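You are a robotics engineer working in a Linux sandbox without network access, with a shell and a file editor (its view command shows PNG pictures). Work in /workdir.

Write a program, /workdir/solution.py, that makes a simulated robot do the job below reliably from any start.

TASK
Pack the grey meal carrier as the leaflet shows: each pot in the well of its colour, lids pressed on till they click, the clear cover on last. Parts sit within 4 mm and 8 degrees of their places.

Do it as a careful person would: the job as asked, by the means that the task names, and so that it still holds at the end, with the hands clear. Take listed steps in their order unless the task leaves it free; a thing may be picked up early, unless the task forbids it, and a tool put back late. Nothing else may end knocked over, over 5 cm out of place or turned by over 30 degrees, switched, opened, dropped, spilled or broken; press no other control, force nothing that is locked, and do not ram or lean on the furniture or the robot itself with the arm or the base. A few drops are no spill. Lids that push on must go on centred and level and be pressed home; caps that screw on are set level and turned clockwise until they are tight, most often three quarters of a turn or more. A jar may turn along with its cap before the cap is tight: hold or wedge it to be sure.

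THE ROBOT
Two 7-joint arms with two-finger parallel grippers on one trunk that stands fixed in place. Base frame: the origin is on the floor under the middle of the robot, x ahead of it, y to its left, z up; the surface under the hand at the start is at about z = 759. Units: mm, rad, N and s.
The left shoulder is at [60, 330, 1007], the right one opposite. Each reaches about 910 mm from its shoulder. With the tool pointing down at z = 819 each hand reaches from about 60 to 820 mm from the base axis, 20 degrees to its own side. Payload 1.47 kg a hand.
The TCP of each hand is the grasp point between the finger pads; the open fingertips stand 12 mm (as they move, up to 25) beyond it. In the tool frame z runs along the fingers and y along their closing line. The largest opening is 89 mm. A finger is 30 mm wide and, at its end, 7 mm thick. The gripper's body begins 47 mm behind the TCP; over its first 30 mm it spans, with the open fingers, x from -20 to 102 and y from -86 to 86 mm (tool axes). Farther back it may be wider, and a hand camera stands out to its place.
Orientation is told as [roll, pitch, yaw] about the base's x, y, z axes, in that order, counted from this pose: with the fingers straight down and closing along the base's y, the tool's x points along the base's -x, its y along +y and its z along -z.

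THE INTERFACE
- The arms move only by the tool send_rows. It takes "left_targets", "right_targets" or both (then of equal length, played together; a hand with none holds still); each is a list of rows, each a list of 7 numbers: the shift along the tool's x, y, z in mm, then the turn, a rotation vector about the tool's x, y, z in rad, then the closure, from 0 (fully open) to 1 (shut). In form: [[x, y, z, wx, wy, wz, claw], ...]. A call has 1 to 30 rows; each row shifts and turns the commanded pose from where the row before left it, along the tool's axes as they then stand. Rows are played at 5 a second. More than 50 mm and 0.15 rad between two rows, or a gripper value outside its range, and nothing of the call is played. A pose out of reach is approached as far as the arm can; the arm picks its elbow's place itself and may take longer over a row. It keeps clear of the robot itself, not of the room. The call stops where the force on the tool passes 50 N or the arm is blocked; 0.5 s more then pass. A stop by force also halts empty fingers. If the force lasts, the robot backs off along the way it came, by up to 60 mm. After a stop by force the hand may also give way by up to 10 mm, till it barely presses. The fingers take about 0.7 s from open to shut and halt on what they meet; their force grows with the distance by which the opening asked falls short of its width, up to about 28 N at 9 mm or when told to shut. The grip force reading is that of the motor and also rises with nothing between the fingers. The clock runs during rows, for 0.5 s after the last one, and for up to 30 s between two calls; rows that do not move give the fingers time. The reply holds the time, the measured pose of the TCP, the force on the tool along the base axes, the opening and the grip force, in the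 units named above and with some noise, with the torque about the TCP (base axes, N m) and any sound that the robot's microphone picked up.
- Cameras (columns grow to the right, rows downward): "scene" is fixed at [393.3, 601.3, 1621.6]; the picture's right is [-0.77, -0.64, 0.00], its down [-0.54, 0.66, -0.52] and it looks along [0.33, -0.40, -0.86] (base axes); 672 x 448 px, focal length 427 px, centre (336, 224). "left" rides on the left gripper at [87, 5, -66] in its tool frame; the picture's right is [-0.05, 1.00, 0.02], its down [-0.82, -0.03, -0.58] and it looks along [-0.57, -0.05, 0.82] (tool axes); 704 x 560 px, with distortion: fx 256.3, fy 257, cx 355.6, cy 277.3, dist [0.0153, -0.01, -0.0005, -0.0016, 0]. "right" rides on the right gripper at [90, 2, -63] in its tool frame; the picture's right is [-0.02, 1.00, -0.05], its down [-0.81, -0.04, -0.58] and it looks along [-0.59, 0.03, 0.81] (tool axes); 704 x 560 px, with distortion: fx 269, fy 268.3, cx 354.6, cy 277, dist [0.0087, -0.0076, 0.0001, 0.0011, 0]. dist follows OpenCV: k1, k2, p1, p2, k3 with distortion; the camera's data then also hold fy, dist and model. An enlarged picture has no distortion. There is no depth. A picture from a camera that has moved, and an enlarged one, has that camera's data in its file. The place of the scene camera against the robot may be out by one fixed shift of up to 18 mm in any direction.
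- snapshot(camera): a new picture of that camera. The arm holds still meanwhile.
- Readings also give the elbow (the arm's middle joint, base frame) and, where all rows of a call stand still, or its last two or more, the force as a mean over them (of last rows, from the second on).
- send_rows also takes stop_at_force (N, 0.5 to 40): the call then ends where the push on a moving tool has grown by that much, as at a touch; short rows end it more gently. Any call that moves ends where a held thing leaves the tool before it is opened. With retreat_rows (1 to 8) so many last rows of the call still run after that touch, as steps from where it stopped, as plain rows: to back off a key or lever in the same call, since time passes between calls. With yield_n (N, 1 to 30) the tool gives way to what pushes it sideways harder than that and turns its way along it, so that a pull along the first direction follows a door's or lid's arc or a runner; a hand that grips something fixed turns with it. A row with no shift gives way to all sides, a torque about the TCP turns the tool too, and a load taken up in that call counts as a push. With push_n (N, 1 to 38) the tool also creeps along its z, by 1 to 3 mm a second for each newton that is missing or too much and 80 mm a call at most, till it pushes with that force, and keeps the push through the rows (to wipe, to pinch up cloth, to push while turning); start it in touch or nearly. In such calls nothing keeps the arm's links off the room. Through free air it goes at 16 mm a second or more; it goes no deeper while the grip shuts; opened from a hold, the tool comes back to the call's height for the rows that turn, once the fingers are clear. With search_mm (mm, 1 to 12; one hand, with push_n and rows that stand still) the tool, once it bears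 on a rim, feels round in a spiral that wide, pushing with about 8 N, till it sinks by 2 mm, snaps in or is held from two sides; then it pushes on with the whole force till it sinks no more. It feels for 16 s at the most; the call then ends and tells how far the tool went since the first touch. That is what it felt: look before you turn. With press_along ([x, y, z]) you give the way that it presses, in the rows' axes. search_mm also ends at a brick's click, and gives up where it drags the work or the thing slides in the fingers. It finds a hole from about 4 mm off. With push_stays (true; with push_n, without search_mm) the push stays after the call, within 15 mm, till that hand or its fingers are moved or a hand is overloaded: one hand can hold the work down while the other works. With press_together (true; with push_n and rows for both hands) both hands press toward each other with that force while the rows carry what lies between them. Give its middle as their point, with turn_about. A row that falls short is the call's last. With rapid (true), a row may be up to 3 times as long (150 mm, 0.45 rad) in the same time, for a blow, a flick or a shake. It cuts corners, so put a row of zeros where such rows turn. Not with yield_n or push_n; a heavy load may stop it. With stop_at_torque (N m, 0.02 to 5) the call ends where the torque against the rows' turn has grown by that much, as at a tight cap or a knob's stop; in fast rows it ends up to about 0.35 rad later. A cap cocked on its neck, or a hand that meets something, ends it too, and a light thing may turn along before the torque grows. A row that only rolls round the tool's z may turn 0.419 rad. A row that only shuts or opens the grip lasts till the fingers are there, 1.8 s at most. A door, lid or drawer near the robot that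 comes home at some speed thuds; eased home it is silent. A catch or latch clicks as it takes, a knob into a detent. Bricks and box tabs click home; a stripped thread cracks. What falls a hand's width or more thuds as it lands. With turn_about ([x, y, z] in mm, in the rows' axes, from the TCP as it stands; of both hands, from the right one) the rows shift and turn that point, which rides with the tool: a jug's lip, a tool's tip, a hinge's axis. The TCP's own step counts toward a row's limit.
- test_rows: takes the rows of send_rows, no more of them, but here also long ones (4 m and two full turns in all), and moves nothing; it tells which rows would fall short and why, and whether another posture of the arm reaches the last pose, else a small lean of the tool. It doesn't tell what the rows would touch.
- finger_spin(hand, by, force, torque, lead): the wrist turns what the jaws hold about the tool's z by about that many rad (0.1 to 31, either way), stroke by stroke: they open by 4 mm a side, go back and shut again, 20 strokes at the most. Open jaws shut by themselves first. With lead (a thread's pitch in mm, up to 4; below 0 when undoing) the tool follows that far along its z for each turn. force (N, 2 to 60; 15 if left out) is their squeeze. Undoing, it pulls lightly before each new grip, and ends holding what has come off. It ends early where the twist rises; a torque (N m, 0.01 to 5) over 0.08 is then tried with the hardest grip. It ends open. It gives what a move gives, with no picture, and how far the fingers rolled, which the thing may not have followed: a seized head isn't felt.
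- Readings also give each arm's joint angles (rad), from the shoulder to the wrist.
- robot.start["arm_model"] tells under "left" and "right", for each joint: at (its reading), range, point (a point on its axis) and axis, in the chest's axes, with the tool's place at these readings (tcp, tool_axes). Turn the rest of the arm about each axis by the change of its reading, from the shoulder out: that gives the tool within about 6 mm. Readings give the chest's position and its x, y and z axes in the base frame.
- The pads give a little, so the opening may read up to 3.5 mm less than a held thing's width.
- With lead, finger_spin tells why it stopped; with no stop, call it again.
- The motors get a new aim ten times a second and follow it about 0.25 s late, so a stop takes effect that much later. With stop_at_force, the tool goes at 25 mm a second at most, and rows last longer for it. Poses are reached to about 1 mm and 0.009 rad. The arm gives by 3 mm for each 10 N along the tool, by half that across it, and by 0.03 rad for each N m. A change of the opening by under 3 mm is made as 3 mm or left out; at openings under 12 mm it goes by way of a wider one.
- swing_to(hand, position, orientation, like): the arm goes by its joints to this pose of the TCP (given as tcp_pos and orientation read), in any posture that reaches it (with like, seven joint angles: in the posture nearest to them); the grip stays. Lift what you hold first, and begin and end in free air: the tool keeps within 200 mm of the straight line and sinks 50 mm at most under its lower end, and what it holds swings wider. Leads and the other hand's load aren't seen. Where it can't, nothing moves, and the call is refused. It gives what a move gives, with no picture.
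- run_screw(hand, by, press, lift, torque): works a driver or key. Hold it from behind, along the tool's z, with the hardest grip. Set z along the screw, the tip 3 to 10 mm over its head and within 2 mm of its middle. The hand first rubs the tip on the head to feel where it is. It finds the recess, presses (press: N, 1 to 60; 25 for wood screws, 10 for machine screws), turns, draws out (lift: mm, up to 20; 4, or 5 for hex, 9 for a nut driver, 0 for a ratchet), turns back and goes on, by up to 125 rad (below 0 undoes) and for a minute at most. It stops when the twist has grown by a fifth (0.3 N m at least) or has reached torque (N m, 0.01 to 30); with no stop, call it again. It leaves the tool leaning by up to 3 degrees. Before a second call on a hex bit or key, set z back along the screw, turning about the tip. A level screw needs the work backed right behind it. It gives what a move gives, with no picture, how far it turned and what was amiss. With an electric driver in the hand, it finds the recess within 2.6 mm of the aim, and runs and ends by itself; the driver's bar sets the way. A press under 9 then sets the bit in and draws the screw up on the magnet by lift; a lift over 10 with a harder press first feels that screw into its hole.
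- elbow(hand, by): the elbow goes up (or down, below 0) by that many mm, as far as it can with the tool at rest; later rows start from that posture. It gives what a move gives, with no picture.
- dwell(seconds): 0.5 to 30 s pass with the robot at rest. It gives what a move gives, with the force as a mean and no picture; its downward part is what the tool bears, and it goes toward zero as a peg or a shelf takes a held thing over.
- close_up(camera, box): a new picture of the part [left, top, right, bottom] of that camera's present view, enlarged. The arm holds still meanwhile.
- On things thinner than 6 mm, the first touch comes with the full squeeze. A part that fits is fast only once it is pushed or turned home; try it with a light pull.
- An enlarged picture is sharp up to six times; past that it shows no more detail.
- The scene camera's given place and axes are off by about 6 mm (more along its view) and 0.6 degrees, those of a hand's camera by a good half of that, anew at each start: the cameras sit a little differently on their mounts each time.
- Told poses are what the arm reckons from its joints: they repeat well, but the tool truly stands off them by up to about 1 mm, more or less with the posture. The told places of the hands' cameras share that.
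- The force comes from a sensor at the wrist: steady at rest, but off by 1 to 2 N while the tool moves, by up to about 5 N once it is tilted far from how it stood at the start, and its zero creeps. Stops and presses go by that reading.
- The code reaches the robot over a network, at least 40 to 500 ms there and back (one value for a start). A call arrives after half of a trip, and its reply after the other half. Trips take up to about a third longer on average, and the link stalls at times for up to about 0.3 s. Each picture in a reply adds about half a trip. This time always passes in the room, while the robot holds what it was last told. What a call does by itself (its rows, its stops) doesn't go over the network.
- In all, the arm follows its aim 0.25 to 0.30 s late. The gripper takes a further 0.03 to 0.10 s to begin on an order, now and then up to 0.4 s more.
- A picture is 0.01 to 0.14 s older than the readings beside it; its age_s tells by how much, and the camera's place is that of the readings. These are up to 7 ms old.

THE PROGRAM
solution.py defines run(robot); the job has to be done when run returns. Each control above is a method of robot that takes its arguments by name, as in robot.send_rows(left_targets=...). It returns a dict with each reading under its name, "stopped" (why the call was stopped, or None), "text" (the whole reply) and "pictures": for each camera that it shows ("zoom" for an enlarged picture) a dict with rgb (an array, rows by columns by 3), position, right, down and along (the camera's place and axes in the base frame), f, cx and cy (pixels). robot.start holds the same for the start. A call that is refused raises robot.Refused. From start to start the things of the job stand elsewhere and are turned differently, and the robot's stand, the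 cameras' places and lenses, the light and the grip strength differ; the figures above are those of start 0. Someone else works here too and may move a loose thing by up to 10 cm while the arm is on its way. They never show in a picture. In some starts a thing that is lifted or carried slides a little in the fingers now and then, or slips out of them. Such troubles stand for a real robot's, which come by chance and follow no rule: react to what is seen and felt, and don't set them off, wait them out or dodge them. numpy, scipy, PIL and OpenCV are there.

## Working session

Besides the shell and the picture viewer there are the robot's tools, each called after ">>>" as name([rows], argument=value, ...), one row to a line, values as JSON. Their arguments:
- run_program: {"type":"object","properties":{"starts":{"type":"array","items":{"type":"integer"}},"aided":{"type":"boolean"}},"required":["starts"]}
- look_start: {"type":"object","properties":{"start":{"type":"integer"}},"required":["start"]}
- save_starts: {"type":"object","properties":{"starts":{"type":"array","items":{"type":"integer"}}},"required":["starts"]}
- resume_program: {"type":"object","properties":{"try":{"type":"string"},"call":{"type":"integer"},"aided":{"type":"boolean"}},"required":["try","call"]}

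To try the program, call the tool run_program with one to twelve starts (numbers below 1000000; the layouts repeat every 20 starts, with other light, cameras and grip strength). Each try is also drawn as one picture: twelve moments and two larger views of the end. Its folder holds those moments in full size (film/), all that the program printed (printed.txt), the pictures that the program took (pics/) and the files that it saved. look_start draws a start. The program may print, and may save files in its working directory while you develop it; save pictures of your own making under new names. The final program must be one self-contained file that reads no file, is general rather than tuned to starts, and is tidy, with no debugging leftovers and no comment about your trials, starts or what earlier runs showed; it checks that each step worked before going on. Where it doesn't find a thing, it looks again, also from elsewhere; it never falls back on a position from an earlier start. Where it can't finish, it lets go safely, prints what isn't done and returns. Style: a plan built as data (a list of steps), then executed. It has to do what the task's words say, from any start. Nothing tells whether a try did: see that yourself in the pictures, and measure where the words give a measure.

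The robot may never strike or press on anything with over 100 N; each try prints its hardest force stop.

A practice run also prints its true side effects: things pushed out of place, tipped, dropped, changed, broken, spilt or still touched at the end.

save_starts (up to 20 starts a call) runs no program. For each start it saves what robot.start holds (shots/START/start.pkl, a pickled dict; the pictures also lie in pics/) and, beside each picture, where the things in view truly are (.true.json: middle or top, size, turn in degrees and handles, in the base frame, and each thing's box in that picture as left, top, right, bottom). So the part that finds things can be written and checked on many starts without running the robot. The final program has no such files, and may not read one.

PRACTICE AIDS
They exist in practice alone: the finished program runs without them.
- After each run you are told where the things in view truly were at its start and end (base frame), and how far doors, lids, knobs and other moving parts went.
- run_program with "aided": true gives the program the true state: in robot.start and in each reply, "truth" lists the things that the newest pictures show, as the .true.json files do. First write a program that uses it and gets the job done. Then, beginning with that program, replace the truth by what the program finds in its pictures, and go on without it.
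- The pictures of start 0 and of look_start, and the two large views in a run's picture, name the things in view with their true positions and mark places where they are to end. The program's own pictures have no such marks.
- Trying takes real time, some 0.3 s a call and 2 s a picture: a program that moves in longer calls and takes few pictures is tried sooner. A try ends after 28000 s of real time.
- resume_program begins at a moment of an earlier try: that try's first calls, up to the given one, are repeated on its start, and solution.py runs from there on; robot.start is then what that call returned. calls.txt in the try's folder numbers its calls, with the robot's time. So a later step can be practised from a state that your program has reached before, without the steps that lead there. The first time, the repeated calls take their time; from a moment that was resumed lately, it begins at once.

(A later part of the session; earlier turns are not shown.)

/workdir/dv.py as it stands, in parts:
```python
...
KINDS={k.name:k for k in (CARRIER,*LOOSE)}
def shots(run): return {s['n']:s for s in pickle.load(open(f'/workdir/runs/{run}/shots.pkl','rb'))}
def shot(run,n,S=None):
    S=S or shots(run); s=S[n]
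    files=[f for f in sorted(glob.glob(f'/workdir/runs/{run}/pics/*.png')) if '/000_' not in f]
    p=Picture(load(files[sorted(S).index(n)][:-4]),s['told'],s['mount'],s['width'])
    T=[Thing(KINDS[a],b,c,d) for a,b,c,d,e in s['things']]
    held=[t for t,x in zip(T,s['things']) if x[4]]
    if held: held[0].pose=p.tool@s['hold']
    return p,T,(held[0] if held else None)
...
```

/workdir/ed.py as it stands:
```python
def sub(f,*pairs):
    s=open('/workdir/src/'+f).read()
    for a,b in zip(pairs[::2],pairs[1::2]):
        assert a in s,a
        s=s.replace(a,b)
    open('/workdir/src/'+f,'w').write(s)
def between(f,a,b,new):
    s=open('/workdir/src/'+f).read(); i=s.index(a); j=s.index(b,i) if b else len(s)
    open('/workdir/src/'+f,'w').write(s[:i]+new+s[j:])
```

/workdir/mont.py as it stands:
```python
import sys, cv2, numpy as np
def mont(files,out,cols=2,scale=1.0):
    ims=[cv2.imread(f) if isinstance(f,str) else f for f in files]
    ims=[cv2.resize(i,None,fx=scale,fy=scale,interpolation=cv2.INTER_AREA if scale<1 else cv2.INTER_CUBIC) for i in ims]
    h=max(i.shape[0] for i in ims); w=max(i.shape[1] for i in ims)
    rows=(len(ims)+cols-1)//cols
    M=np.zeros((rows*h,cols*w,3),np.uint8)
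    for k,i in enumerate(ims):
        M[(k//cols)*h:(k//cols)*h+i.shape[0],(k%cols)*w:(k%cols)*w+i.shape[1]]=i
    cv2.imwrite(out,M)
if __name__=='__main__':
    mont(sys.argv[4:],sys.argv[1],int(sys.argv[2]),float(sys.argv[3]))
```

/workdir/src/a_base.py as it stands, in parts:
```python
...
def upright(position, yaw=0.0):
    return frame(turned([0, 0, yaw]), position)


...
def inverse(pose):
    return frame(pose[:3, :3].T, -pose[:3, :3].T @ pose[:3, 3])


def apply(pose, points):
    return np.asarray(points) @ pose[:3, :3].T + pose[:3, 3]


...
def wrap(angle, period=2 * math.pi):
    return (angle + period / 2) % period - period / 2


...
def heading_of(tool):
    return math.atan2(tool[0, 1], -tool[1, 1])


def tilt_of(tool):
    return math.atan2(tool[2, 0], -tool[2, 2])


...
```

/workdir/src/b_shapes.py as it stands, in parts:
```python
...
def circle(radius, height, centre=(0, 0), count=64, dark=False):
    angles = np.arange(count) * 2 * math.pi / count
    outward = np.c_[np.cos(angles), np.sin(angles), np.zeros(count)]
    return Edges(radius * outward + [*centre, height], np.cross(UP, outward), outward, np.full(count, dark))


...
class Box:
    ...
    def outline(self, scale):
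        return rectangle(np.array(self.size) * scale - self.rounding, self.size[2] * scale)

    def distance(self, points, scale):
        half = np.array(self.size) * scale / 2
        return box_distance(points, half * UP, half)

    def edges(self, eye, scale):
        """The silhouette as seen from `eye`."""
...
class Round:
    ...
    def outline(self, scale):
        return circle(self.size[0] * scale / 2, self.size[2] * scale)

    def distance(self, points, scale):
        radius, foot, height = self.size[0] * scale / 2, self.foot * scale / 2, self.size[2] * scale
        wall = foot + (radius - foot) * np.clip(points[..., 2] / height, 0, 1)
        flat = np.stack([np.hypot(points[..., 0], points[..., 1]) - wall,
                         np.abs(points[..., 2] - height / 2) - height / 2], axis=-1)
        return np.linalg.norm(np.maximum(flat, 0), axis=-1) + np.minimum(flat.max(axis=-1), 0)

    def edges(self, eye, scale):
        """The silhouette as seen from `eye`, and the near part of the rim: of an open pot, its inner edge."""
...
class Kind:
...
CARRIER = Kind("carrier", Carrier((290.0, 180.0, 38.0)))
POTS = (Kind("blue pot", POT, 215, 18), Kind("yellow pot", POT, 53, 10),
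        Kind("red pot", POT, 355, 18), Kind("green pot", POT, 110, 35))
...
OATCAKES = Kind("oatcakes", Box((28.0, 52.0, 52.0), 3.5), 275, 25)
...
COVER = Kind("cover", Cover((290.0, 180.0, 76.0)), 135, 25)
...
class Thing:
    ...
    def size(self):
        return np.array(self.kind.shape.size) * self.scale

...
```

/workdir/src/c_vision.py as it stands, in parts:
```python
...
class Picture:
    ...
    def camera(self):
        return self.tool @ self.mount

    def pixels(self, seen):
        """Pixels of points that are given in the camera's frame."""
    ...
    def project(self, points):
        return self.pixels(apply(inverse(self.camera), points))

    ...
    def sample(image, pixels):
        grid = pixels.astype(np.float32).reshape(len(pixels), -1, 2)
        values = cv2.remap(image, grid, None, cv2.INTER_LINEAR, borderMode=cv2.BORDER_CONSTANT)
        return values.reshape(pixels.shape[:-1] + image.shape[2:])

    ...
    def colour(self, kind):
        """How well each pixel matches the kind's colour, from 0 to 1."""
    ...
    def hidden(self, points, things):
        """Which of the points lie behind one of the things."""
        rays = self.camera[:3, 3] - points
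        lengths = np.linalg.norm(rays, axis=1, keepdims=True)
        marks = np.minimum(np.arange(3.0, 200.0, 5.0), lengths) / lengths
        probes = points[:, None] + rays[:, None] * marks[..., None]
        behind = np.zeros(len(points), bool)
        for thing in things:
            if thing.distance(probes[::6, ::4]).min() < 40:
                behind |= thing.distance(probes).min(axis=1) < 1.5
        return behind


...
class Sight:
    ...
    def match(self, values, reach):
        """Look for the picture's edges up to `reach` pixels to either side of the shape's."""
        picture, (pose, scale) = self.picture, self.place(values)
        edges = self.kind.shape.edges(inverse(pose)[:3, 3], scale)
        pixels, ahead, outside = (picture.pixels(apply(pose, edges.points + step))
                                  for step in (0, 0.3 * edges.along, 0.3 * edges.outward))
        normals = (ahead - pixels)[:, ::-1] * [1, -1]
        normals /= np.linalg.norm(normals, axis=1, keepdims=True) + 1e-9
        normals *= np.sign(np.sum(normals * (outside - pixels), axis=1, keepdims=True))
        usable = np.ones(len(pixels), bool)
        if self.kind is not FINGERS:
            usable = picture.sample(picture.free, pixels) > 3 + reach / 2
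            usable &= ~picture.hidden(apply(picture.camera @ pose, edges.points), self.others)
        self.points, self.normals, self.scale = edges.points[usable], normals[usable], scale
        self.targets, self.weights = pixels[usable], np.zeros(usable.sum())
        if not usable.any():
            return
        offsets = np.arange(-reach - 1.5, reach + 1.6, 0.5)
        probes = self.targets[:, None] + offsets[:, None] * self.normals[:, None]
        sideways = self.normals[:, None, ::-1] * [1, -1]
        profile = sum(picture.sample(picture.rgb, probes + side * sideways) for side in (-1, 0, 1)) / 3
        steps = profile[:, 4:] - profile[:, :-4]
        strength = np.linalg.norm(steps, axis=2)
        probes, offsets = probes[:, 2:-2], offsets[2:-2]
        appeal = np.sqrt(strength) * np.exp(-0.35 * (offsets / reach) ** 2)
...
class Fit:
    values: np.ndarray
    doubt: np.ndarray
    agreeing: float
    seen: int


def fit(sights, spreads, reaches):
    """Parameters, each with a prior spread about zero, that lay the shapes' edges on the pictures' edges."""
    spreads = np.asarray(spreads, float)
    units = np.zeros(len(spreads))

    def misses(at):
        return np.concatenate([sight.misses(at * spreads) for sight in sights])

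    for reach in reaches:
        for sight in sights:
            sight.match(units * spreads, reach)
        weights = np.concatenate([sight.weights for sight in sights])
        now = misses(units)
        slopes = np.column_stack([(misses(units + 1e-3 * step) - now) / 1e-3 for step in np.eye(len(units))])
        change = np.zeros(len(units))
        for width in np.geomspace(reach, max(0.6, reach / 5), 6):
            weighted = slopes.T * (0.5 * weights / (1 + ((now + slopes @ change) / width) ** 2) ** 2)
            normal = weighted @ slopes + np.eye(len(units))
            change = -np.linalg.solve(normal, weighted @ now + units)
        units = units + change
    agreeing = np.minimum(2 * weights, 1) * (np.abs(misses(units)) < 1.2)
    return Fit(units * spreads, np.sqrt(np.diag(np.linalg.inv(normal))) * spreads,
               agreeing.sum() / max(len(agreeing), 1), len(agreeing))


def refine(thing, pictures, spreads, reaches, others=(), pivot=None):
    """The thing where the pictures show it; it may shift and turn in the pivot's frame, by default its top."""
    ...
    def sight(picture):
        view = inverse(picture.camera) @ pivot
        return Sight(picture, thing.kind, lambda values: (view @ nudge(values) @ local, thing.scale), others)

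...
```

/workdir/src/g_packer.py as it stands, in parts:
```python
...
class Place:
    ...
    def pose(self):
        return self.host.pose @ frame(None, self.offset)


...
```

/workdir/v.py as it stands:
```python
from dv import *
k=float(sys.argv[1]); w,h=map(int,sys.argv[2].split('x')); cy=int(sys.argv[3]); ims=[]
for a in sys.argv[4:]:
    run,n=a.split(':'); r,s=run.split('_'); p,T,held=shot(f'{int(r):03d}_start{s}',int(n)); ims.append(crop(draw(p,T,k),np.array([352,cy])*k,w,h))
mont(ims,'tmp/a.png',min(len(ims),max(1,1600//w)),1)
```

View /workdir/tmp/a.png

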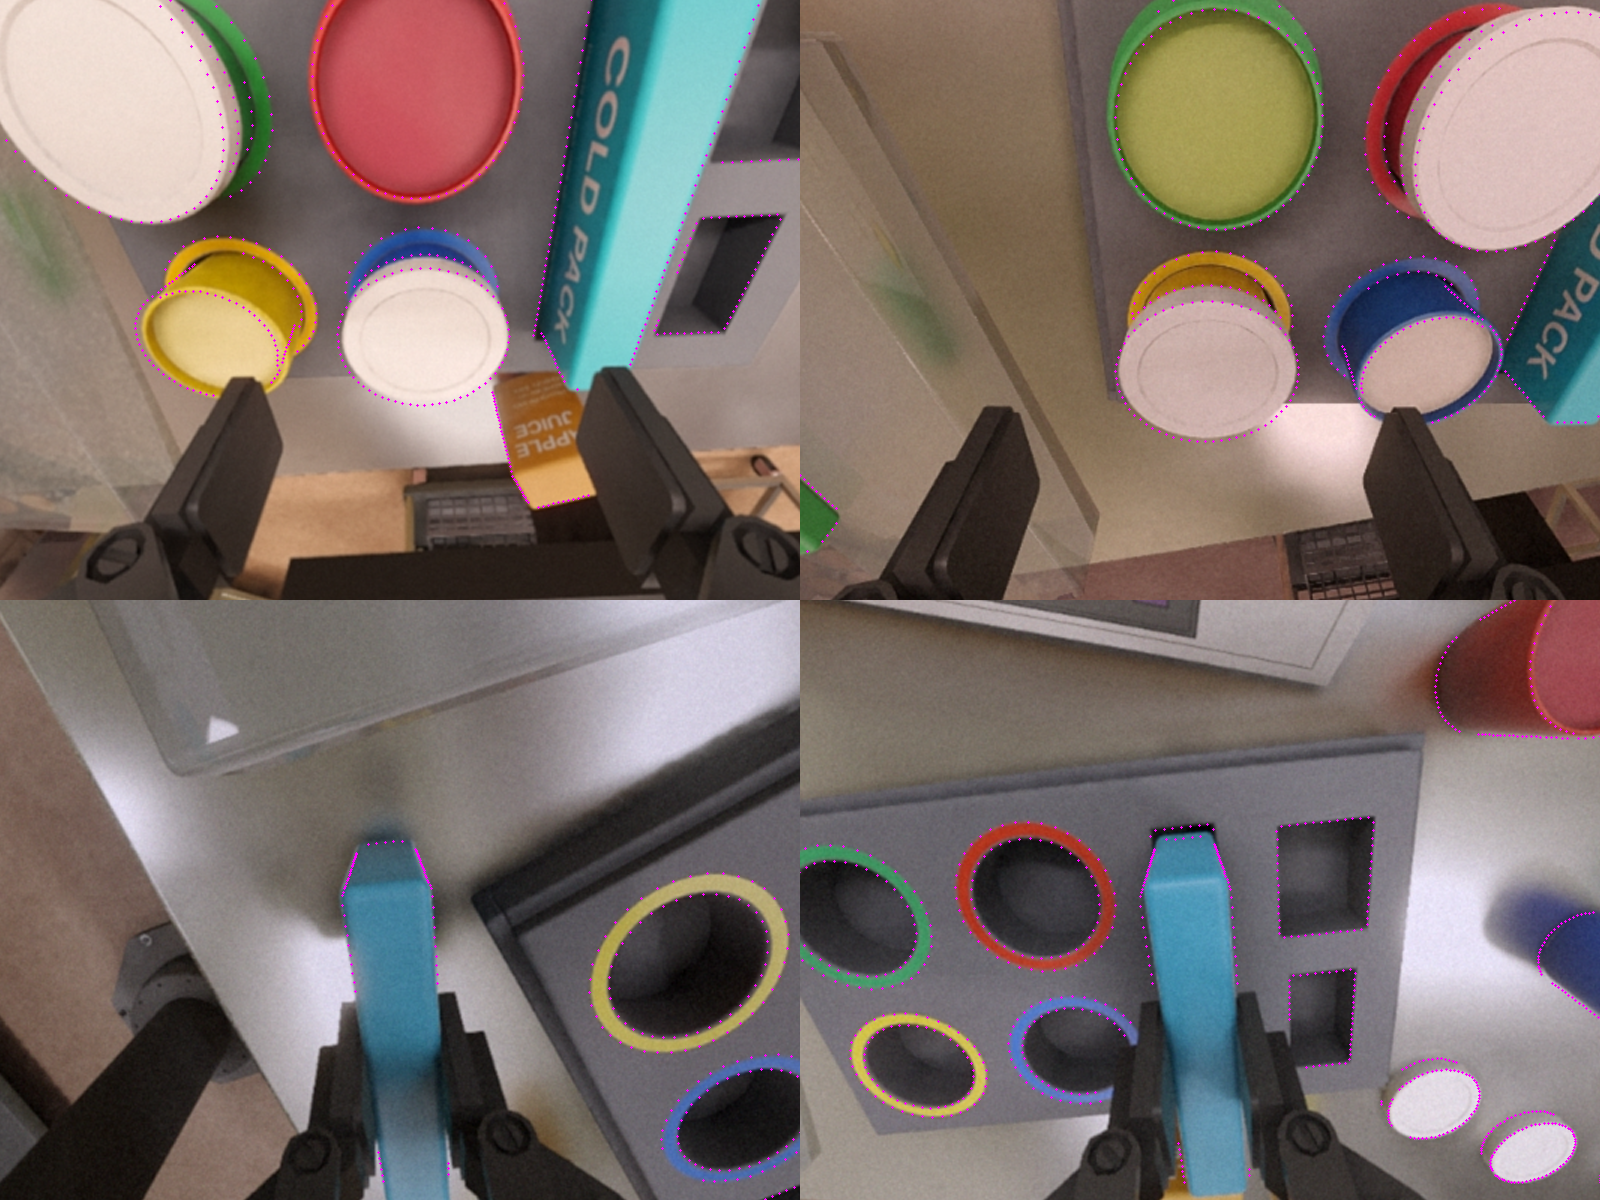

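```bash
cd /workdir && export OMP_NUM_THREADS=1; cat > t15.py <<'E'
from dv import *
R={}
for i in (0,1,2,4,5,6,7,8):
    run=f'011_start{i}'; S=shots(run)
    for n in list(S)[8:30:2]:
        p,T,held=shot(run,n,S)
        for t in T:
            if t.kind in (CARRIER,LID): continue
            if t.kind in POTS:
                e=circle(t.size[0]/2-1,t.size[2]*.75); P=apply(t.pose,e.points); W=e.outward@t.pose[:3,:3].T
                v=p.camera[:3,3]-P; P=P[np.sum(W*v,1)/np.linalg.norm(v,axis=1)>0.35]
            else:
                e=t.kind.shape.outline(t.scale); P=apply(t.pose,e.points*[.6,.6,1])
            if len(P)<5: continue
            px=p.project(P); ok=(p.sample(p.free,px)>3)&~p.hidden(P,[o for o in T if o is not t])
            if ok.sum()<5: continue
            px=np.round(px[ok]).astype(int); g=lambda im:np.median(im[px[:,1],px[:,0]])
            R.setdefault(t.kind.name,[]).append((np.median(wrap(p.hue[px[:,1],px[:,0]]-t.kind.hue,360))+t.kind.hue,g(p.saturation),g(p.colour(t.kind))))
for k,v in R.items(): print(k,KINDS[k].hue,KINDS[k].spread,len(v),*np.percentile(v,[1,5,50,95,99],axis=0).T)
E
python t15.py
```

```text
cold pack 185 14 61 [184.55 185.51 191.33 198.71 199.59] [0.34 0.41 0.52 0.7  0.74] [0.65 0.72 1.   1.   1.  ]
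cover 135 25 11 [115.   120.76 135.48 139.68 139.83] [0.32 0.33 0.53 0.59 0.6 ] [0.86 0.92 1.   1.   1.  ]
blue pot 215 18 29 [216.73 217.44 222.39 225.78 227.13] [0.48 0.54 0.68 0.8  0.82] [1. 1. 1. 1. 1.]
green pot 110 35 21 [102.28 124.65 130.78 138.47 138.81] [0.25 0.43 0.6  0.65 0.7 ] [0.54 0.87 1.   1.   1.  ]
juice 35 10 17 [35.01 36.25 39.12 44.68 55.45] [0.28 0.3  0.42 0.55 0.71] [0.16 0.8  1.   1.   1.  ]
oatcakes 275 25 9 [263.1  263.73 269.97 272.99 273.56] [0.26 0.27 0.33 0.43 0.44] [0.77 0.82 1.   1.   1.  ]
yellow pot 53 10 22 [29.39 41.43 46.59 51.83 52.68] [0.22 0.58 0.75 0.9  0.92] [0.11 0.54 1.   1.   1.  ]
red pot 355 18 25 [350.31 350.73 361.65 366.46 368.66] [0.55 0.56 0.71 0.82 0.82] [0.93 1.   1.   1.   1.  ]
```

```bash
cd /workdir && export OMP_NUM_THREADS=1; python - <<'E'
from ed import *
between('b_shapes.py','POTS = (Kind','LID = Kind','''POTS = (Kind("blue pot", POT, 222, 16), Kind("yellow pot", POT, 49, 11),
        Kind("red pot", POT, 0, 18), Kind("green pot", POT, 122, 32))
COLD_PACK = Kind("cold pack", Box((22.0, 125.0, 62.0), 3.5), 191, 15)
JUICE = Kind("juice", Box((36.0, 46.0, 66.0), 3.5), 38, 11)
OATCAKES = Kind("oatcakes", Box((28.0, 52.0, 52.0), 3.5), 270, 25)
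''')
sub('c_vision.py','''        normals /= np.linalg.norm(normals, axis=1, keepdims=True) + 1e-9
''','''        lengths = np.linalg.norm(normals, axis=1) + 1e-9
        normals /= lengths[:, None]
        unforeshortened = 0.3 * picture.focal[0] / np.maximum(apply(pose, edges.points)[:, 2], 1.0)
''',
'''        self.targets, self.weights = pixels[usable], np.zeros(usable.sum())
''','''        self.targets, self.weights = pixels[usable], np.zeros(usable.sum())
        self.shares = np.minimum(lengths / unforeshortened, 1)[usable] ** 2
''',
'''        weights = np.concatenate([sight.weights for sight in sights])
''','''        weights, shares = (np.concatenate(parts) for parts in zip(*((sight.weights, sight.shares) for sight in sights)))
''',"(0.5 * weights / (1","(0.5 * weights * shares / (1",
"agreeing.sum() / max(len(agreeing), 1), len(agreeing))","agreeing @ shares / max(shares.sum(), 1), shares.sum())","    seen: int","    seen: float",
'''        """Which of the points lie behind one of the things."""''','''        """Which of the points lie behind one of the things or right beside it."""''',
"behind |= thing.distance(probes).min(axis=1) < 1.5","gaps = thing.distance(probes)\n                behind |= (gaps.min(axis=1) < 1.5) | (gaps[:, 0] < 4.0) & thing.packed")
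E
cat > t16.py <<'E'
from dv import *
import os
def held_runs(runs):
  for run in runs:
    S=shots(run); prev=False
    for n,s in S.items():
        has=s['hold'] is not None
        if has:
            p,T,h=shot(run,n,S); yield run,n,p,T,h,not prev
        prev=has
R={}
for run,n,p,T,h,first in held_runs([f'011_start{i}' for i in (0,1,2,4,5,6,7,8)]):
    pivot=upright(p.tool[:3,3],heading_of(p.tool))
    if first:
        t,r=refine(h,[p],(2.0, 1.0, 0.4, 0.003, 0.01, 0.02),(12,8,5,3,2,2),pivot=pivot); hold=inverse(p.tool)@t.pose; a0=r.agreeing
        continue
    h.pose=p.tool@hold
    t,r=refine(h,[p],(1.5, 0.3, 1.5, 0.003, 0.04, 0.003),(12,8,5,3,2,2),pivot=pivot)
    d=np.linalg.norm(t.position-h.position); nm='pot' if h.kind in POTS else h.kind.name
    R.setdefault(nm,[]).append((d,r.agreeing,a0,r.seen))
    if d>1.5 or r.agreeing<.7: print(run,n,h.kind.name,round(math.degrees(tilt_of(p.tool))),'%.2f %.2f %d'%(a0,r.agreeing,r.seen),r.values[[0,2]],'%.1f'%math.degrees(r.values[4]),'d %.1f'%d)
for k,v in R.items(): print(k,len(v),*np.percentile(v,[1,50,90,99],axis=0).T)
E
python t16.py
```

```text
011_start0 92 red pot 1 0.62 1.00 56 [-0.18 -0.95] 2.1 d 2.4
011_start0 94 red pot 2 0.62 0.95 56 [-0.28 -1.12] 2.0 d 2.5
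011_start0 124 yellow pot 0 0.78 0.94 56 [-2.03 -1.66] 1.7 d 4.0
011_start0 138 yellow pot 1 0.70 0.91 56 [ 0.48 -1.83] 1.4 d 2.0
011_start1 96 yellow pot 25 0.91 0.84 39 [1.64 0.94] 3.0 d 1.6
011_start1 110 lid 14 0.94 0.97 59 [ 1.52 -1.87] 0.8 d 2.2
011_start1 112 lid 15 0.94 0.96 59 [ 1.59 -1.81] 0.9 d 2.1
011_start1 129 lid 10 0.96 0.50 56 [2.59 1.11] 1.6 d 2.2
011_start1 131 lid 11 0.96 0.41 55 [1.65 0.62] 1.4 d 1.2
011_start1 149 lid 20 0.95 0.55 57 [2.55 1.04] 1.8 d 2.1
011_start1 151 lid 22 0.95 0.36 57 [0.18 1.57] 1.6 d 1.7
011_start1 155 lid 25 0.95 0.43 56 [0.57 2.56] 3.1 d 2.7
011_start1 169 lid 0 0.38 0.50 52 [ 0.07 -1.4 ] -2.8 d 1.8
011_start1 183 lid 0 0.42 0.49 52 [-0.52 -1.4 ] -3.3 d 1.5
011_start1 186 lid 2 0.42 0.45 53 [-0.01 -1.18] -2.9 d 1.6
011_start2 124 lid 5 0.92 0.56 55 [2.8  0.79] 1.9 d 2.2
011_start2 126 lid 7 0.92 0.55 55 [1.73 0.46] 1.3 d 1.3
011_start4 77 green pot 1 0.67 0.91 57 [-0.54 -1.62] 0.7 d 2.0
011_start4 92 green pot 4 0.61 0.72 56 [-1.47 -1.08] 0.7 d 2.4
011_start4 94 green pot 7 0.61 0.74 56 [-1.48 -1.2 ] 0.7 d 2.5
011_start4 145 lid 0 0.80 0.51 53 [-0.81 -1.7 ] -3.2 d 1.7
011_start4 147 lid -3 0.80 0.60 53 [-0.92 -1.7 ] -3.3 d 1.7
011_start4 180 lid 0 0.88 0.46 53 [-0.49 -1.47] -3.6 d 1.6
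011_start4 196 lid 0 0.83 0.49 52 [-0.31 -1.32] -3.8 d 1.7
011_start5 170 lid 0 0.51 0.63 54 [0.25 0.19] 2.1 d 0.6
011_start5 172 lid 2 0.51 0.63 54 [0.28 0.29] 2.2 d 0.6
011_start5 186 lid 0 0.83 0.51 54 [4.29 0.47] 3.9 d 2.7
011_start6 28 cold pack 11 0.90 0.54 25 [ 1.23 -0.64] -1.6 d 2.9
011_start6 30 cold pack 8 0.90 0.60 25 [ 1.2  -0.73] -1.5 d 2.9
011_start6 34 cold pack 8 0.90 0.62 25 [ 1.15 -0.74] -1.5 d 2.8
011_start6 38 cold pack 8 0.90 0.55 25 [ 1.12 -0.67] -1.5 d 2.8
011_start6 42 cold pack 8 0.90 0.56 25 [ 1.15 -0.73] -1.4 d 2.7
011_start7 186 lid 6 0.66 0.94 55 [-1.26 -2.  ] -1.2 d 2.2
011_start7 188 lid 4 0.66 0.92 54 [-2.16 -1.87] -4.6 d 2.0
011_start8 28 cold pack 0 0.64 0.55 36 [0.16 0.08] 0.1 d 0.1
011_start8 30 cold pack 0 0.64 0.67 36 [ 0.18 -0.06] 0.1 d 0.1
011_start8 53 yellow pot 1 0.76 0.95 57 [-1.33 -0.58] 2.1 d 3.3
011_start8 55 yellow pot 3 0.76 0.96 57 [-1.9  -1.49] 1.7 d 3.8
011_start8 135 lid 0 0.94 0.62 53 [-0.74 -1.6 ] -3.1 d 1.6
011_start8 137 lid -2 0.94 0.68 53 [-0.85 -1.6 ] -3.1 d 1.7
011_start8 153 lid 5 0.84 0.20 54 [0.45 0.09] 0.2 d 0.4
011_start8 169 lid 0 0.82 0.53 51 [-0.16 -1.47] -5.2 d 2.3
011_start8 185 lid 0 0.84 0.50 51 [-0.11 -1.54] -5.3 d 2.4
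011_start8 201 lid 0 0.81 0.49 52 [-0.54 -1.32] -3.6 d 1.5
011_start8 203 lid -4 0.81 1.00 54 [-1.04 -0.93] 0.6 d 1.6
011_start8 217 lid 0 0.81 0.44 52 [-0.66 -1.41] -3.4 d 1.5
011_start8 219 lid -2 0.81 1.00 54 [-1.01 -0.98] 0.7 d 1.6
cold pack 19 [0.12 0.86 2.82 2.92] [0.54 1.   1.   1.  ] [0.64 0.9  0.97 0.98] [22.87 25.17 37.19 38.77]
pot 64 [0.04 0.49 2.25 3.83] [0.72 0.95 1.   1.  ] [0.58 0.88 0.97 1.  ] [27.63 56.25 58.64 59.75]
lid 71 [0.09 0.93 2.17 2.73] [0.31 0.96 0.99 1.  ] [0.41 0.85 0.95 0.97] [51.87 54.23 55.66 59.47]
```

```bash
cd /workdir && export OMP_NUM_THREADS=1; python v.py 2 400x400 330 11_1:149 11_1:169 11_4:145 11_8:153 11_5:186 11_1:110 11_8:53 11_0:124 11_4:92 11_6:28 11_8:28 11_1:96
```

```text
(no output)
```

View /workdir/tmp/a.png

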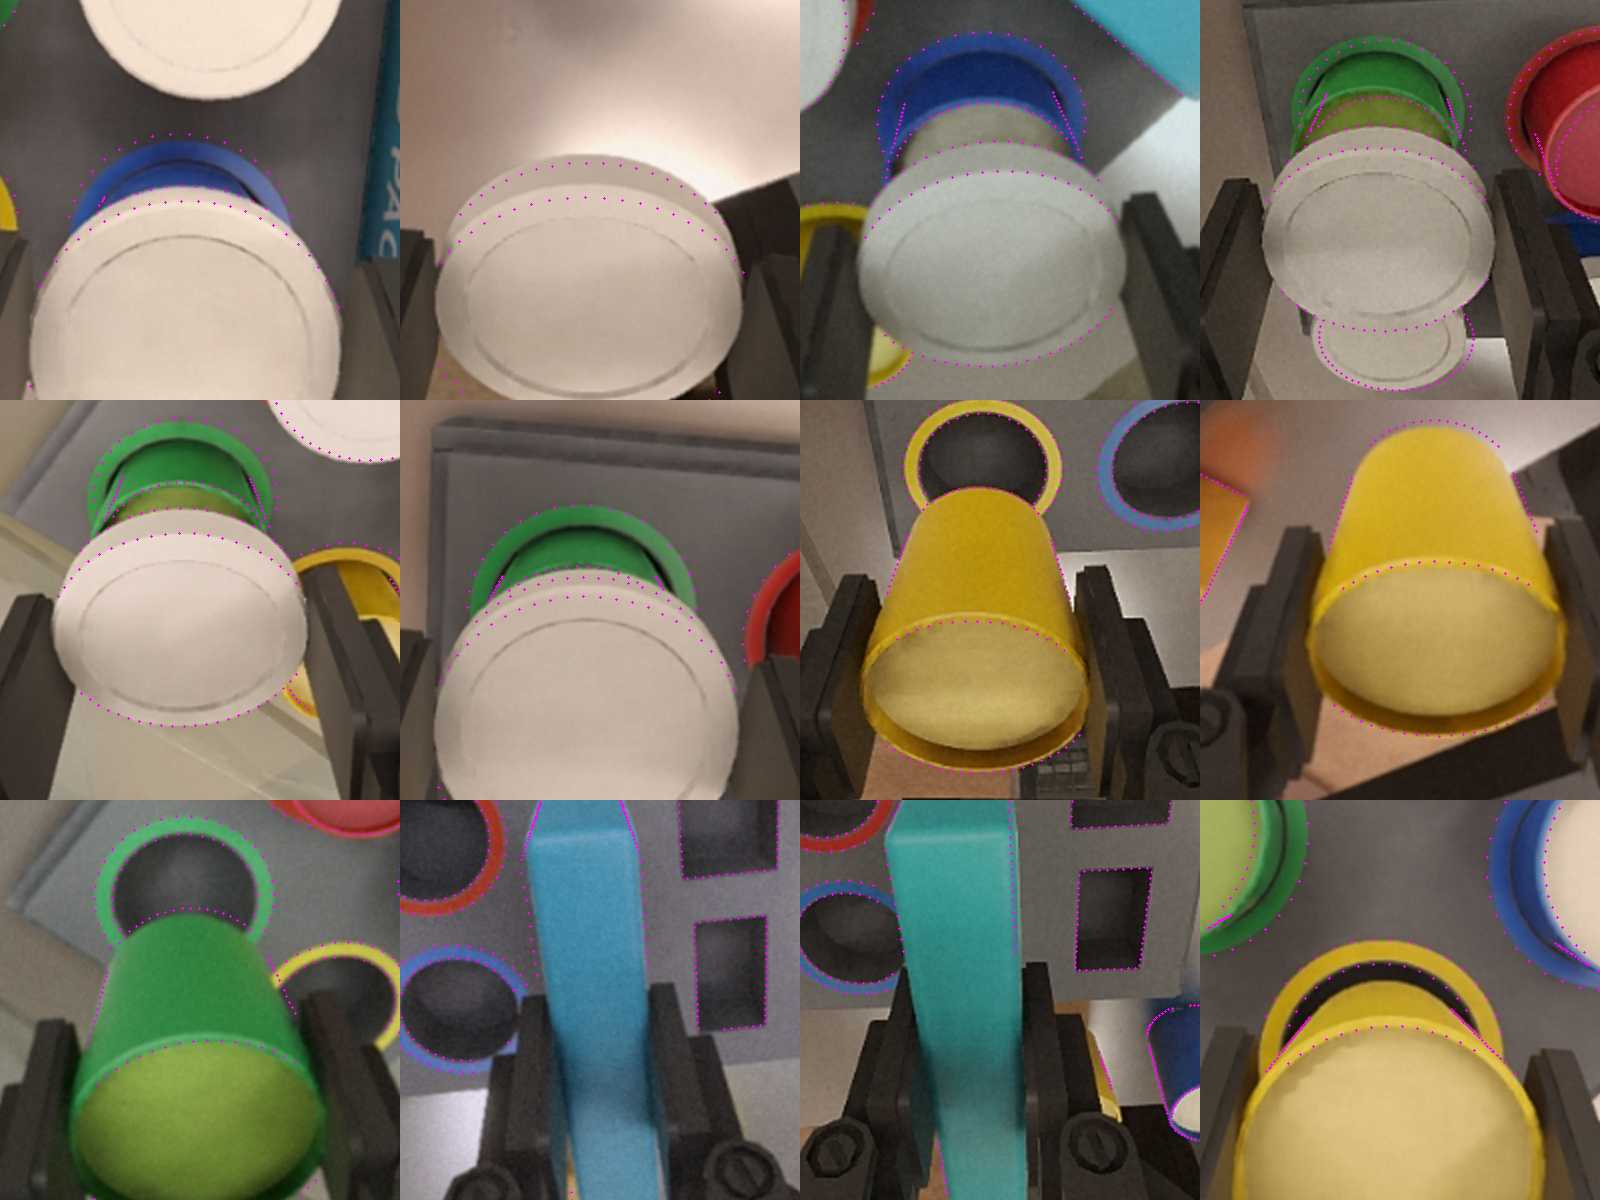

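```bash
cd /workdir && ls && cat build.sh && wc -l src/* && cat src/a_*.py src/b_*.py
```

```text
__pycache__
build.sh
dev0.py
dev1.py
dv.py
ed.py
mont.py
pics
runs
shots
solution.py
src
start0
t1.py
t10.py
t11.py
t12.py
t13.py
t14.py
t15.py
t16.py
t2.py
t3.py
t4.py
t5.py
t6.py
t7.py
t8.py
t9.py
tmp
v.py
#!/bin/bash
cd /workdir
if [ "$1" = final ]; then cat src/[a-h]_*.py | grep -v '#DEV$' > solution.py; else cat src/[a-h]_*.py src/z_dev.py > solution.py; fi
python -m py_compile solution.py && wc -l solution.py
  138 src/a_base.py
  253 src/b_shapes.py
  305 src/c_vision.py
  105 src/d_hand.py
  108 src/e_grips.py
   44 src/f_route.py
  403 src/g_packer.py
   47 src/gather.py
   36 src/z_dev.py
 1439 total
import math
from dataclasses import dataclass, field, replace

import cv2
import numpy as np
from scipy.optimize import linear_sum_assignment
from scipy.spatial.transform import Rotation

HANDS = ("left", "right")
UP = np.array([0.0, 0.0, 1.0])
TOOL_AT_ZERO = np.diag([-1.0, 1.0, -1.0])
WIDEST = 88.7


class Trouble(Exception):
    """A step did not work out."""


# ---------------------------------------------------------------- frames

def frame(rotation=None, position=(0, 0, 0)):
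    result = np.eye(4)
    if rotation is not None:
        result[:3, :3] = rotation
    result[:3, 3] = position
    return result


def turned(rotvec):
    return cv2.Rodrigues(np.asarray(rotvec, float))[0]


def rotvec_of(rotation):
    return Rotation.from_matrix(rotation).as_rotvec()


def upright(position, yaw=0.0):
    return frame(turned([0, 0, yaw]), position)


def nudge(six):
    return frame(turned(six[3:6]), six[:3])


def shifted(pose, by):
    return frame(pose[:3, :3], pose[:3, 3] + by)


def inverse(pose):
    return frame(pose[:3, :3].T, -pose[:3, :3].T @ pose[:3, 3])


def apply(pose, points):
    return np.asarray(points) @ pose[:3, :3].T + pose[:3, 3]


def yaw_of(pose):
    return math.atan2(pose[1, 0], pose[0, 0])


def wrap(angle, period=2 * math.pi):
    return (angle + period / 2) % period - period / 2


def tool_pose(position, heading, tilt):
    """Jaws closing level; the camera's side faces `heading` and the fingers lean that way by `tilt`."""
    ch, sh, ct, st = math.cos(heading), math.sin(heading), math.cos(tilt), math.sin(tilt)
    return frame([[ct * ch, sh, st * ch], [ct * sh, -ch, st * sh], [st, 0.0, -ct]], position)


def heading_of(tool):
    return math.atan2(tool[0, 1], -tool[1, 1])


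def tilt_of(tool):
    return math.atan2(tool[2, 0], -tool[2, 2])


def fingertip(width):
    """How far the fingertips stand beyond the TCP: they swing on 55 mm links."""
    return math.sqrt(55.0 ** 2 - (width / 2 - 8.9) ** 2) - 30.0


# ---------------------------------------------------------------- the arms

class Arm:
    """Kinematics of one arm, from the model that the robot tells."""

    def __init__(self, model, chest):
        self.zero = np.array(model["at"])
        self.limits = np.array(model["range"]) + [0.06, -0.06]
        self.points = apply(chest, model["point"])
        self.axes = np.array(model["axis"]) @ chest[:3, :3].T
        self.axes /= np.linalg.norm(self.axes, axis=1, keepdims=True)
        axes = Rotation.from_matrix(np.array(model["tool_axes"]).T).as_matrix()
        self.tool = chest @ frame(axes, model["tcp"])
        self.shoulder, elbow, wrist = self.points[[0, 3, 4]]
        self.span = np.linalg.norm(elbow - self.shoulder) + np.linalg.norm(wrist - elbow)
        offset = apply(inverse(self.tool), wrist)
        self.wrist_back, self.wrist_aside = -offset[2], math.hypot(*offset[:2])

    def forward(self, joints):
        carried, points, axes = np.eye(4), [], []
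        for point, axis, change in zip(self.points, self.axes, np.asarray(joints) - self.zero):
            points.append(apply(carried, point))
            axes.append(carried[:3, :3] @ axis)
            rotation = turned(axis * change)
            carried = carried @ frame(rotation, point - rotation @ point)
        return carried @ self.tool, np.array(points), np.array(axes)

    def bearing(self, position):
        return math.atan2(position[1] - self.shoulder[1], position[0] - self.shoulder[0])

    def wrist(self, tool):
        """Where the wrist stands when it is nearest to the shoulder."""
        behind = tool[:3, 3] - self.wrist_back * tool[:3, 2]
        across = self.shoulder - behind
        across = across - tool[:3, 2] * (across @ tool[:3, 2])
        return behind + self.wrist_aside * across / max(np.linalg.norm(across), 1e-6)

    def spare_reach(self, tool):
        return self.span - np.linalg.norm(self.wrist(tool) - self.shoulder)

    def posture(self, tool):
        """Elbow-up joint angles for a pose of the tool, or None."""
        bearing = self.bearing(tool[:3, 3])
        spin = wrap(heading_of(tool) - bearing)
        joints = np.array([bearing * self.axes[0, 2], 0.3, 0.0, 1.5, 0.0, 1.2 - tilt_of(tool),
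                           -spin * (self.axes[6] @ self.tool[:3, 2])])
        for step in range(120):
            pose, points, axes = self.forward(joints)
            error = np.r_[tool[:3, 3] - pose[:3, 3], 300 * rotvec_of(tool[:3, :3] @ pose[:3, :3].T)]
            if np.linalg.norm(error) < 0.5:
                return joints
            slopes = np.vstack([np.cross(axes, pose[:3, 3] - points).T, 300 * axes.T])
            change = slopes.T @ np.linalg.solve(slopes @ slopes.T + 100 * np.eye(6), error)
            joints = np.clip(joints + change * min(1.0, 0.25 / np.abs(change).max()), *self.limits.T)
        return None


# ---------------------------------------------------------------- shapes
# A body's frame lies at the middle of its foot. Sizes are those of the largest set; one scale fits them all.

@dataclass(frozen=True)
class Edges:
    """Points on edges, the edges' directions, the way off the shape, and whether the shape is dark there."""
    points: np.ndarray
    along: np.ndarray
    outward: np.ndarray
    dark: np.ndarray

    def __add__(self, other):
        return Edges(*(np.concatenate(pair) for pair in zip(self.arrays(), other.arrays())))

    def __getitem__(self, chosen):
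        return Edges(*(array[chosen] for array in self.arrays()))

    def arrays(self):
        return self.points, self.along, self.outward, self.dark


def line(start, end, outward, step=2.5, trim=2.0, dark=False):
    start, end = np.array(start, float), np.array(end, float)
    length = np.linalg.norm(end - start)
    along = (end - start) / length
    marks = np.linspace(trim, length - trim, max(2, int(length / step)))
    return Edges(start + marks[:, None] * along, np.tile(along, (len(marks), 1)),
                 np.tile(outward, (len(marks), 1)), np.full(len(marks), dark))


def circle(radius, height, centre=(0, 0), count=64, dark=False):
    angles = np.arange(count) * 2 * math.pi / count
    outward = np.c_[np.cos(angles), np.sin(angles), np.zeros(count)]
    return Edges(radius * outward + [*centre, height], np.cross(UP, outward), outward, np.full(count, dark))


def rectangle(size, height, centre=(0, 0), step=2.5, dark=False):
    middle, (x, y) = np.array([*centre, height]), np.diag([size[0] / 2, size[1] / 2, 0])[:2]
    sides = [line(middle + out - side, middle + out + side, out / np.linalg.norm(out), step, dark=dark)
             for out, side in ((x, y), (-x, y), (y, x), (-y, x))]
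    return sum(sides[1:], sides[0])


def box_distance(points, middle, half):
    excess = np.abs(points - middle) - half
    return np.linalg.norm(np.maximum(excess, 0), axis=-1) + np.minimum(excess.max(axis=-1), 0)


@dataclass(frozen=True)
class Box:
    size: tuple
    rounding: float = 0.0
    is_round = False

    def sides(self, scale):
        """The ways to take it from above, as (the hand's heading against the shape, width)."""
        return [(turn, width * scale) for turn, width in ((0.0, self.size[1]), (math.pi / 2, self.size[0]))
                if width * scale < WIDEST - 15]

    def diagonals(self, scale):
        """The ways to take it by two opposite corners."""
        x, y = np.array(self.size[:2]) * scale - 2 * self.rounding
        width = math.hypot(x, y) + 2 * self.rounding
        return [(sign * math.atan2(x, y), width) for sign in (1, -1) if width < WIDEST - 15]

    def outline(self, scale):
        return rectangle(np.array(self.size) * scale - self.rounding, self.size[2] * scale)

    def distance(self, points, scale):
        half = np.array(self.size) * scale / 2
        return box_distance(points, half * UP, half)

    def edges(self, eye, scale):
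        """The silhouette as seen from `eye`."""
        half = np.array(self.size) * scale / 2
        middle, core, unit, found = half * UP, half - self.rounding, np.eye(3), []
        for a, b, c in ((0, 1, 2), (1, 2, 0), (2, 0, 1)):
            for sign_b, sign_c in ((1, 1), (1, -1), (-1, 1), (-1, -1)):
                faces = sign_b * unit[b], sign_c * unit[c]
                centre = middle + core * (faces[0] + faces[1])
                outward = np.cross(unit[a], eye - centre)
                outward *= math.copysign(1 / np.linalg.norm(outward), outward @ (faces[0] + faces[1]))
                if min(outward @ faces[0], outward @ faces[1]) > 0:
                    centre = centre + self.rounding * outward
                    found.append(line(centre - core[a] * unit[a], centre + core[a] * unit[a], outward, trim=1.0))
        return sum(found[1:], found[0])


@dataclass(frozen=True)
class Round:
    size: tuple
    foot: float
    wall: float = 0.0
    is_round = True

    def sides(self, scale):
        return [(0.0, self.size[0] * scale)]

    def diagonals(self, scale):
        return []

    def outline(self, scale):
        return circle(self.size[0] * scale / 2, self.size[2] * scale)

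    def distance(self, points, scale):
        radius, foot, height = self.size[0] * scale / 2, self.foot * scale / 2, self.size[2] * scale
        wall = foot + (radius - foot) * np.clip(points[..., 2] / height, 0, 1)
        flat = np.stack([np.hypot(points[..., 0], points[..., 1]) - wall,
                         np.abs(points[..., 2] - height / 2) - height / 2], axis=-1)
        return np.linalg.norm(np.maximum(flat, 0), axis=-1) + np.minimum(flat.max(axis=-1), 0)

    def edges(self, eye, scale):
        """The silhouette as seen from `eye`, and the near part of the rim: of an open pot, its inner edge."""
        radius, foot, height = self.size[0] * scale / 2, self.foot * scale / 2, self.size[2] * scale
        slope, low, rim = (radius - foot) / height, circle(foot, 0), circle(radius, height)
        facing = np.sum((low.outward - slope * UP) * (eye - low.points), axis=1) / np.linalg.norm(eye)
        near = replace(circle(radius - self.wall * scale, height), outward=-rim.outward) if self.wall else rim
        found = rim[facing < 0.03] + near[facing >= 0.03] + low[facing > 0.15]
        cosine = (foot + slope * eye[2]) / max(math.hypot(*eye[:2]), 1e-6)
        if cosine < 0.9 and height > radius:
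            for sign in (1, -1):
                angle = math.atan2(eye[1], eye[0]) + sign * math.acos(cosine)
                outward = np.array([math.cos(angle), math.sin(angle), 0])
                found = found + line(foot * outward, radius * outward + height * UP, outward, trim=4.0)
        return found


WELLS = ((-98.0, 40.0), (-18.0, 40.0), (-98.0, -40.0), (-18.0, -40.0))
WELL_RADIUS, RING_RADIUS = 26.5, 33.0
POCKETS = {"cold pack": ((46.0, 0.0), (25.0, 128.0)),
           "juice": ((103.0, 36.0), (39.0, 49.0)),
           "oatcakes": ((103.0, -36.0), (31.0, 55.0))}
DECK = (278.0, 168.0)
FLOOR = 12.0


class Carrier(Box):
    def markings(self, scale):
        height = self.size[2] * scale
        found = [circle(radius * scale, height, np.array(well) * scale, 40, dark=radius == WELL_RADIUS)
                 for well in WELLS for radius in (WELL_RADIUS, RING_RADIUS)]
        found += [rectangle(np.array(size) * scale, height, np.array(centre) * scale, 3.0, dark=True)
                  for centre, size in POCKETS.values()]
        return sum(found[1:], found[0])

    def outline(self, scale):
        return self.markings(scale) + rectangle(np.array(DECK) * scale, self.size[2] * scale, step=6.0)

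    def edges(self, eye, scale):
        return self.markings(scale)


class Cover(Box):
    """A clear box with a handle on top; only the handle shows well."""
    HANDLE = Box((80.0, 16.0, 20.0), 4.0)

    def roof(self, scale):
        return (self.size[2] - self.HANDLE.size[2]) * scale * UP

    def on_roof(self, edges, scale):
        return replace(edges, points=edges.points + self.roof(scale))

    def sides(self, scale):
        return self.HANDLE.sides(scale)[:1]

    def outline(self, scale):
        return self.on_roof(self.HANDLE.outline(scale), scale)

    def edges(self, eye, scale):
        return self.on_roof(self.HANDLE.edges(eye - self.roof(scale), scale), scale)

    def distance(self, points, scale):
        body = Box((*self.size[:2], self.roof(1.0)[2]))
        return np.minimum(body.distance(points, scale), self.HANDLE.distance(points - self.roof(scale), scale))


class Fingers:
    """The outline of the fully open fingers in the tool frame."""

    @staticmethod
    def edges(eye, scale):
        found = []
        for sign in (1, -1):
            pad, back = sign * WIDEST / 2, sign * 51.4
            found += [line((-14.0, pad, 7), (-14.0, pad, -22), (-1, -sign, 0), 1.5, dark=True),
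                      line((-12, pad, 10.25), (11, pad, 10.25), (0, -sign, 1), 1.5, dark=True),
                      line((16, sign * 46, 9.5), (16, sign * 50.5, 9.5), (1, 0, 1), 0.4, 0.8, dark=True),
                      line((16, back, 10), (16, back, -4), (0, sign, 0), 1.0, dark=True)]
        return sum(found[1:], found[0])


def hand_boxes(width):
    """The hand as boxes (low corner, high corner) in the tool frame, the parts that its camera sees first."""
    tip, gap, boxes = fingertip(width), width / 2, []
    for sign in (1, -1):
        for x, near, far, back, front in ((16, gap, gap + 7, tip - 19, tip), (16, gap, gap + 13, tip - 42, tip - 18),
                                          (18, gap, gap + 19, tip - 52, tip - 40),
                                          (18, min(gap, 10 + gap / 2), gap + 28, tip - 62, tip - 49),
                                          (18, 0, max(gap + 38, 50), -80, tip - 56)):
            low, high = sorted((sign * near, sign * far))
            boxes.append(((-x, low, back), (x, high, front)))
    boxes += [((-20, -58, -80), (20, 58, -46)),
              ((-32, -55, -115), (32, 55, -80)), ((-40, -40, -150), (40, 40, -115)),
              ((70, -20, -88), (106, 20, -52)), ((35, -8, -135), (85, 8, -80)),
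              ((-54, -18, -122), (-28, 18, -83))]
    return np.array(boxes, float)


SEEN_BOXES = 11
CORNERS = np.array([[x, y, z] for x in (0, 1) for y in (0, 1) for z in (0, 1)])


@dataclass(frozen=True)
class Kind:
    name: str
    shape: object
    hue: float = None
    spread: float = 180.0


POT = Round((53.2, 53.2, 56.0), 46.0, 1.5)
CARRIER = Kind("carrier", Carrier((290.0, 180.0, 38.0)))
POTS = (Kind("blue pot", POT, 222, 16), Kind("yellow pot", POT, 49, 11),
        Kind("red pot", POT, 0, 18), Kind("green pot", POT, 122, 32))
COLD_PACK = Kind("cold pack", Box((22.0, 125.0, 62.0), 3.5), 191, 15)
JUICE = Kind("juice", Box((36.0, 46.0, 66.0), 3.5), 38, 11)
OATCAKES = Kind("oatcakes", Box((28.0, 52.0, 52.0), 3.5), 270, 25)
LID = Kind("lid", Round((60.0, 60.0, 10.0), 60.0))
COVER = Kind("cover", Cover((290.0, 180.0, 76.0)), 135, 25)


@dataclass(eq=False)
class Thing:
    kind: Kind
    pose: np.ndarray
    scale: float
    packed: bool = False

    @property
    def size(self):
        return np.array(self.kind.shape.size) * self.scale

    @property
    def position(self):
        return self.pose[:3, 3]

    def at(self, pose):
        return replace(self, pose=pose)

    def distance(self, points):
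        return self.kind.shape.distance(apply(inverse(self.pose), points), self.scale)
```

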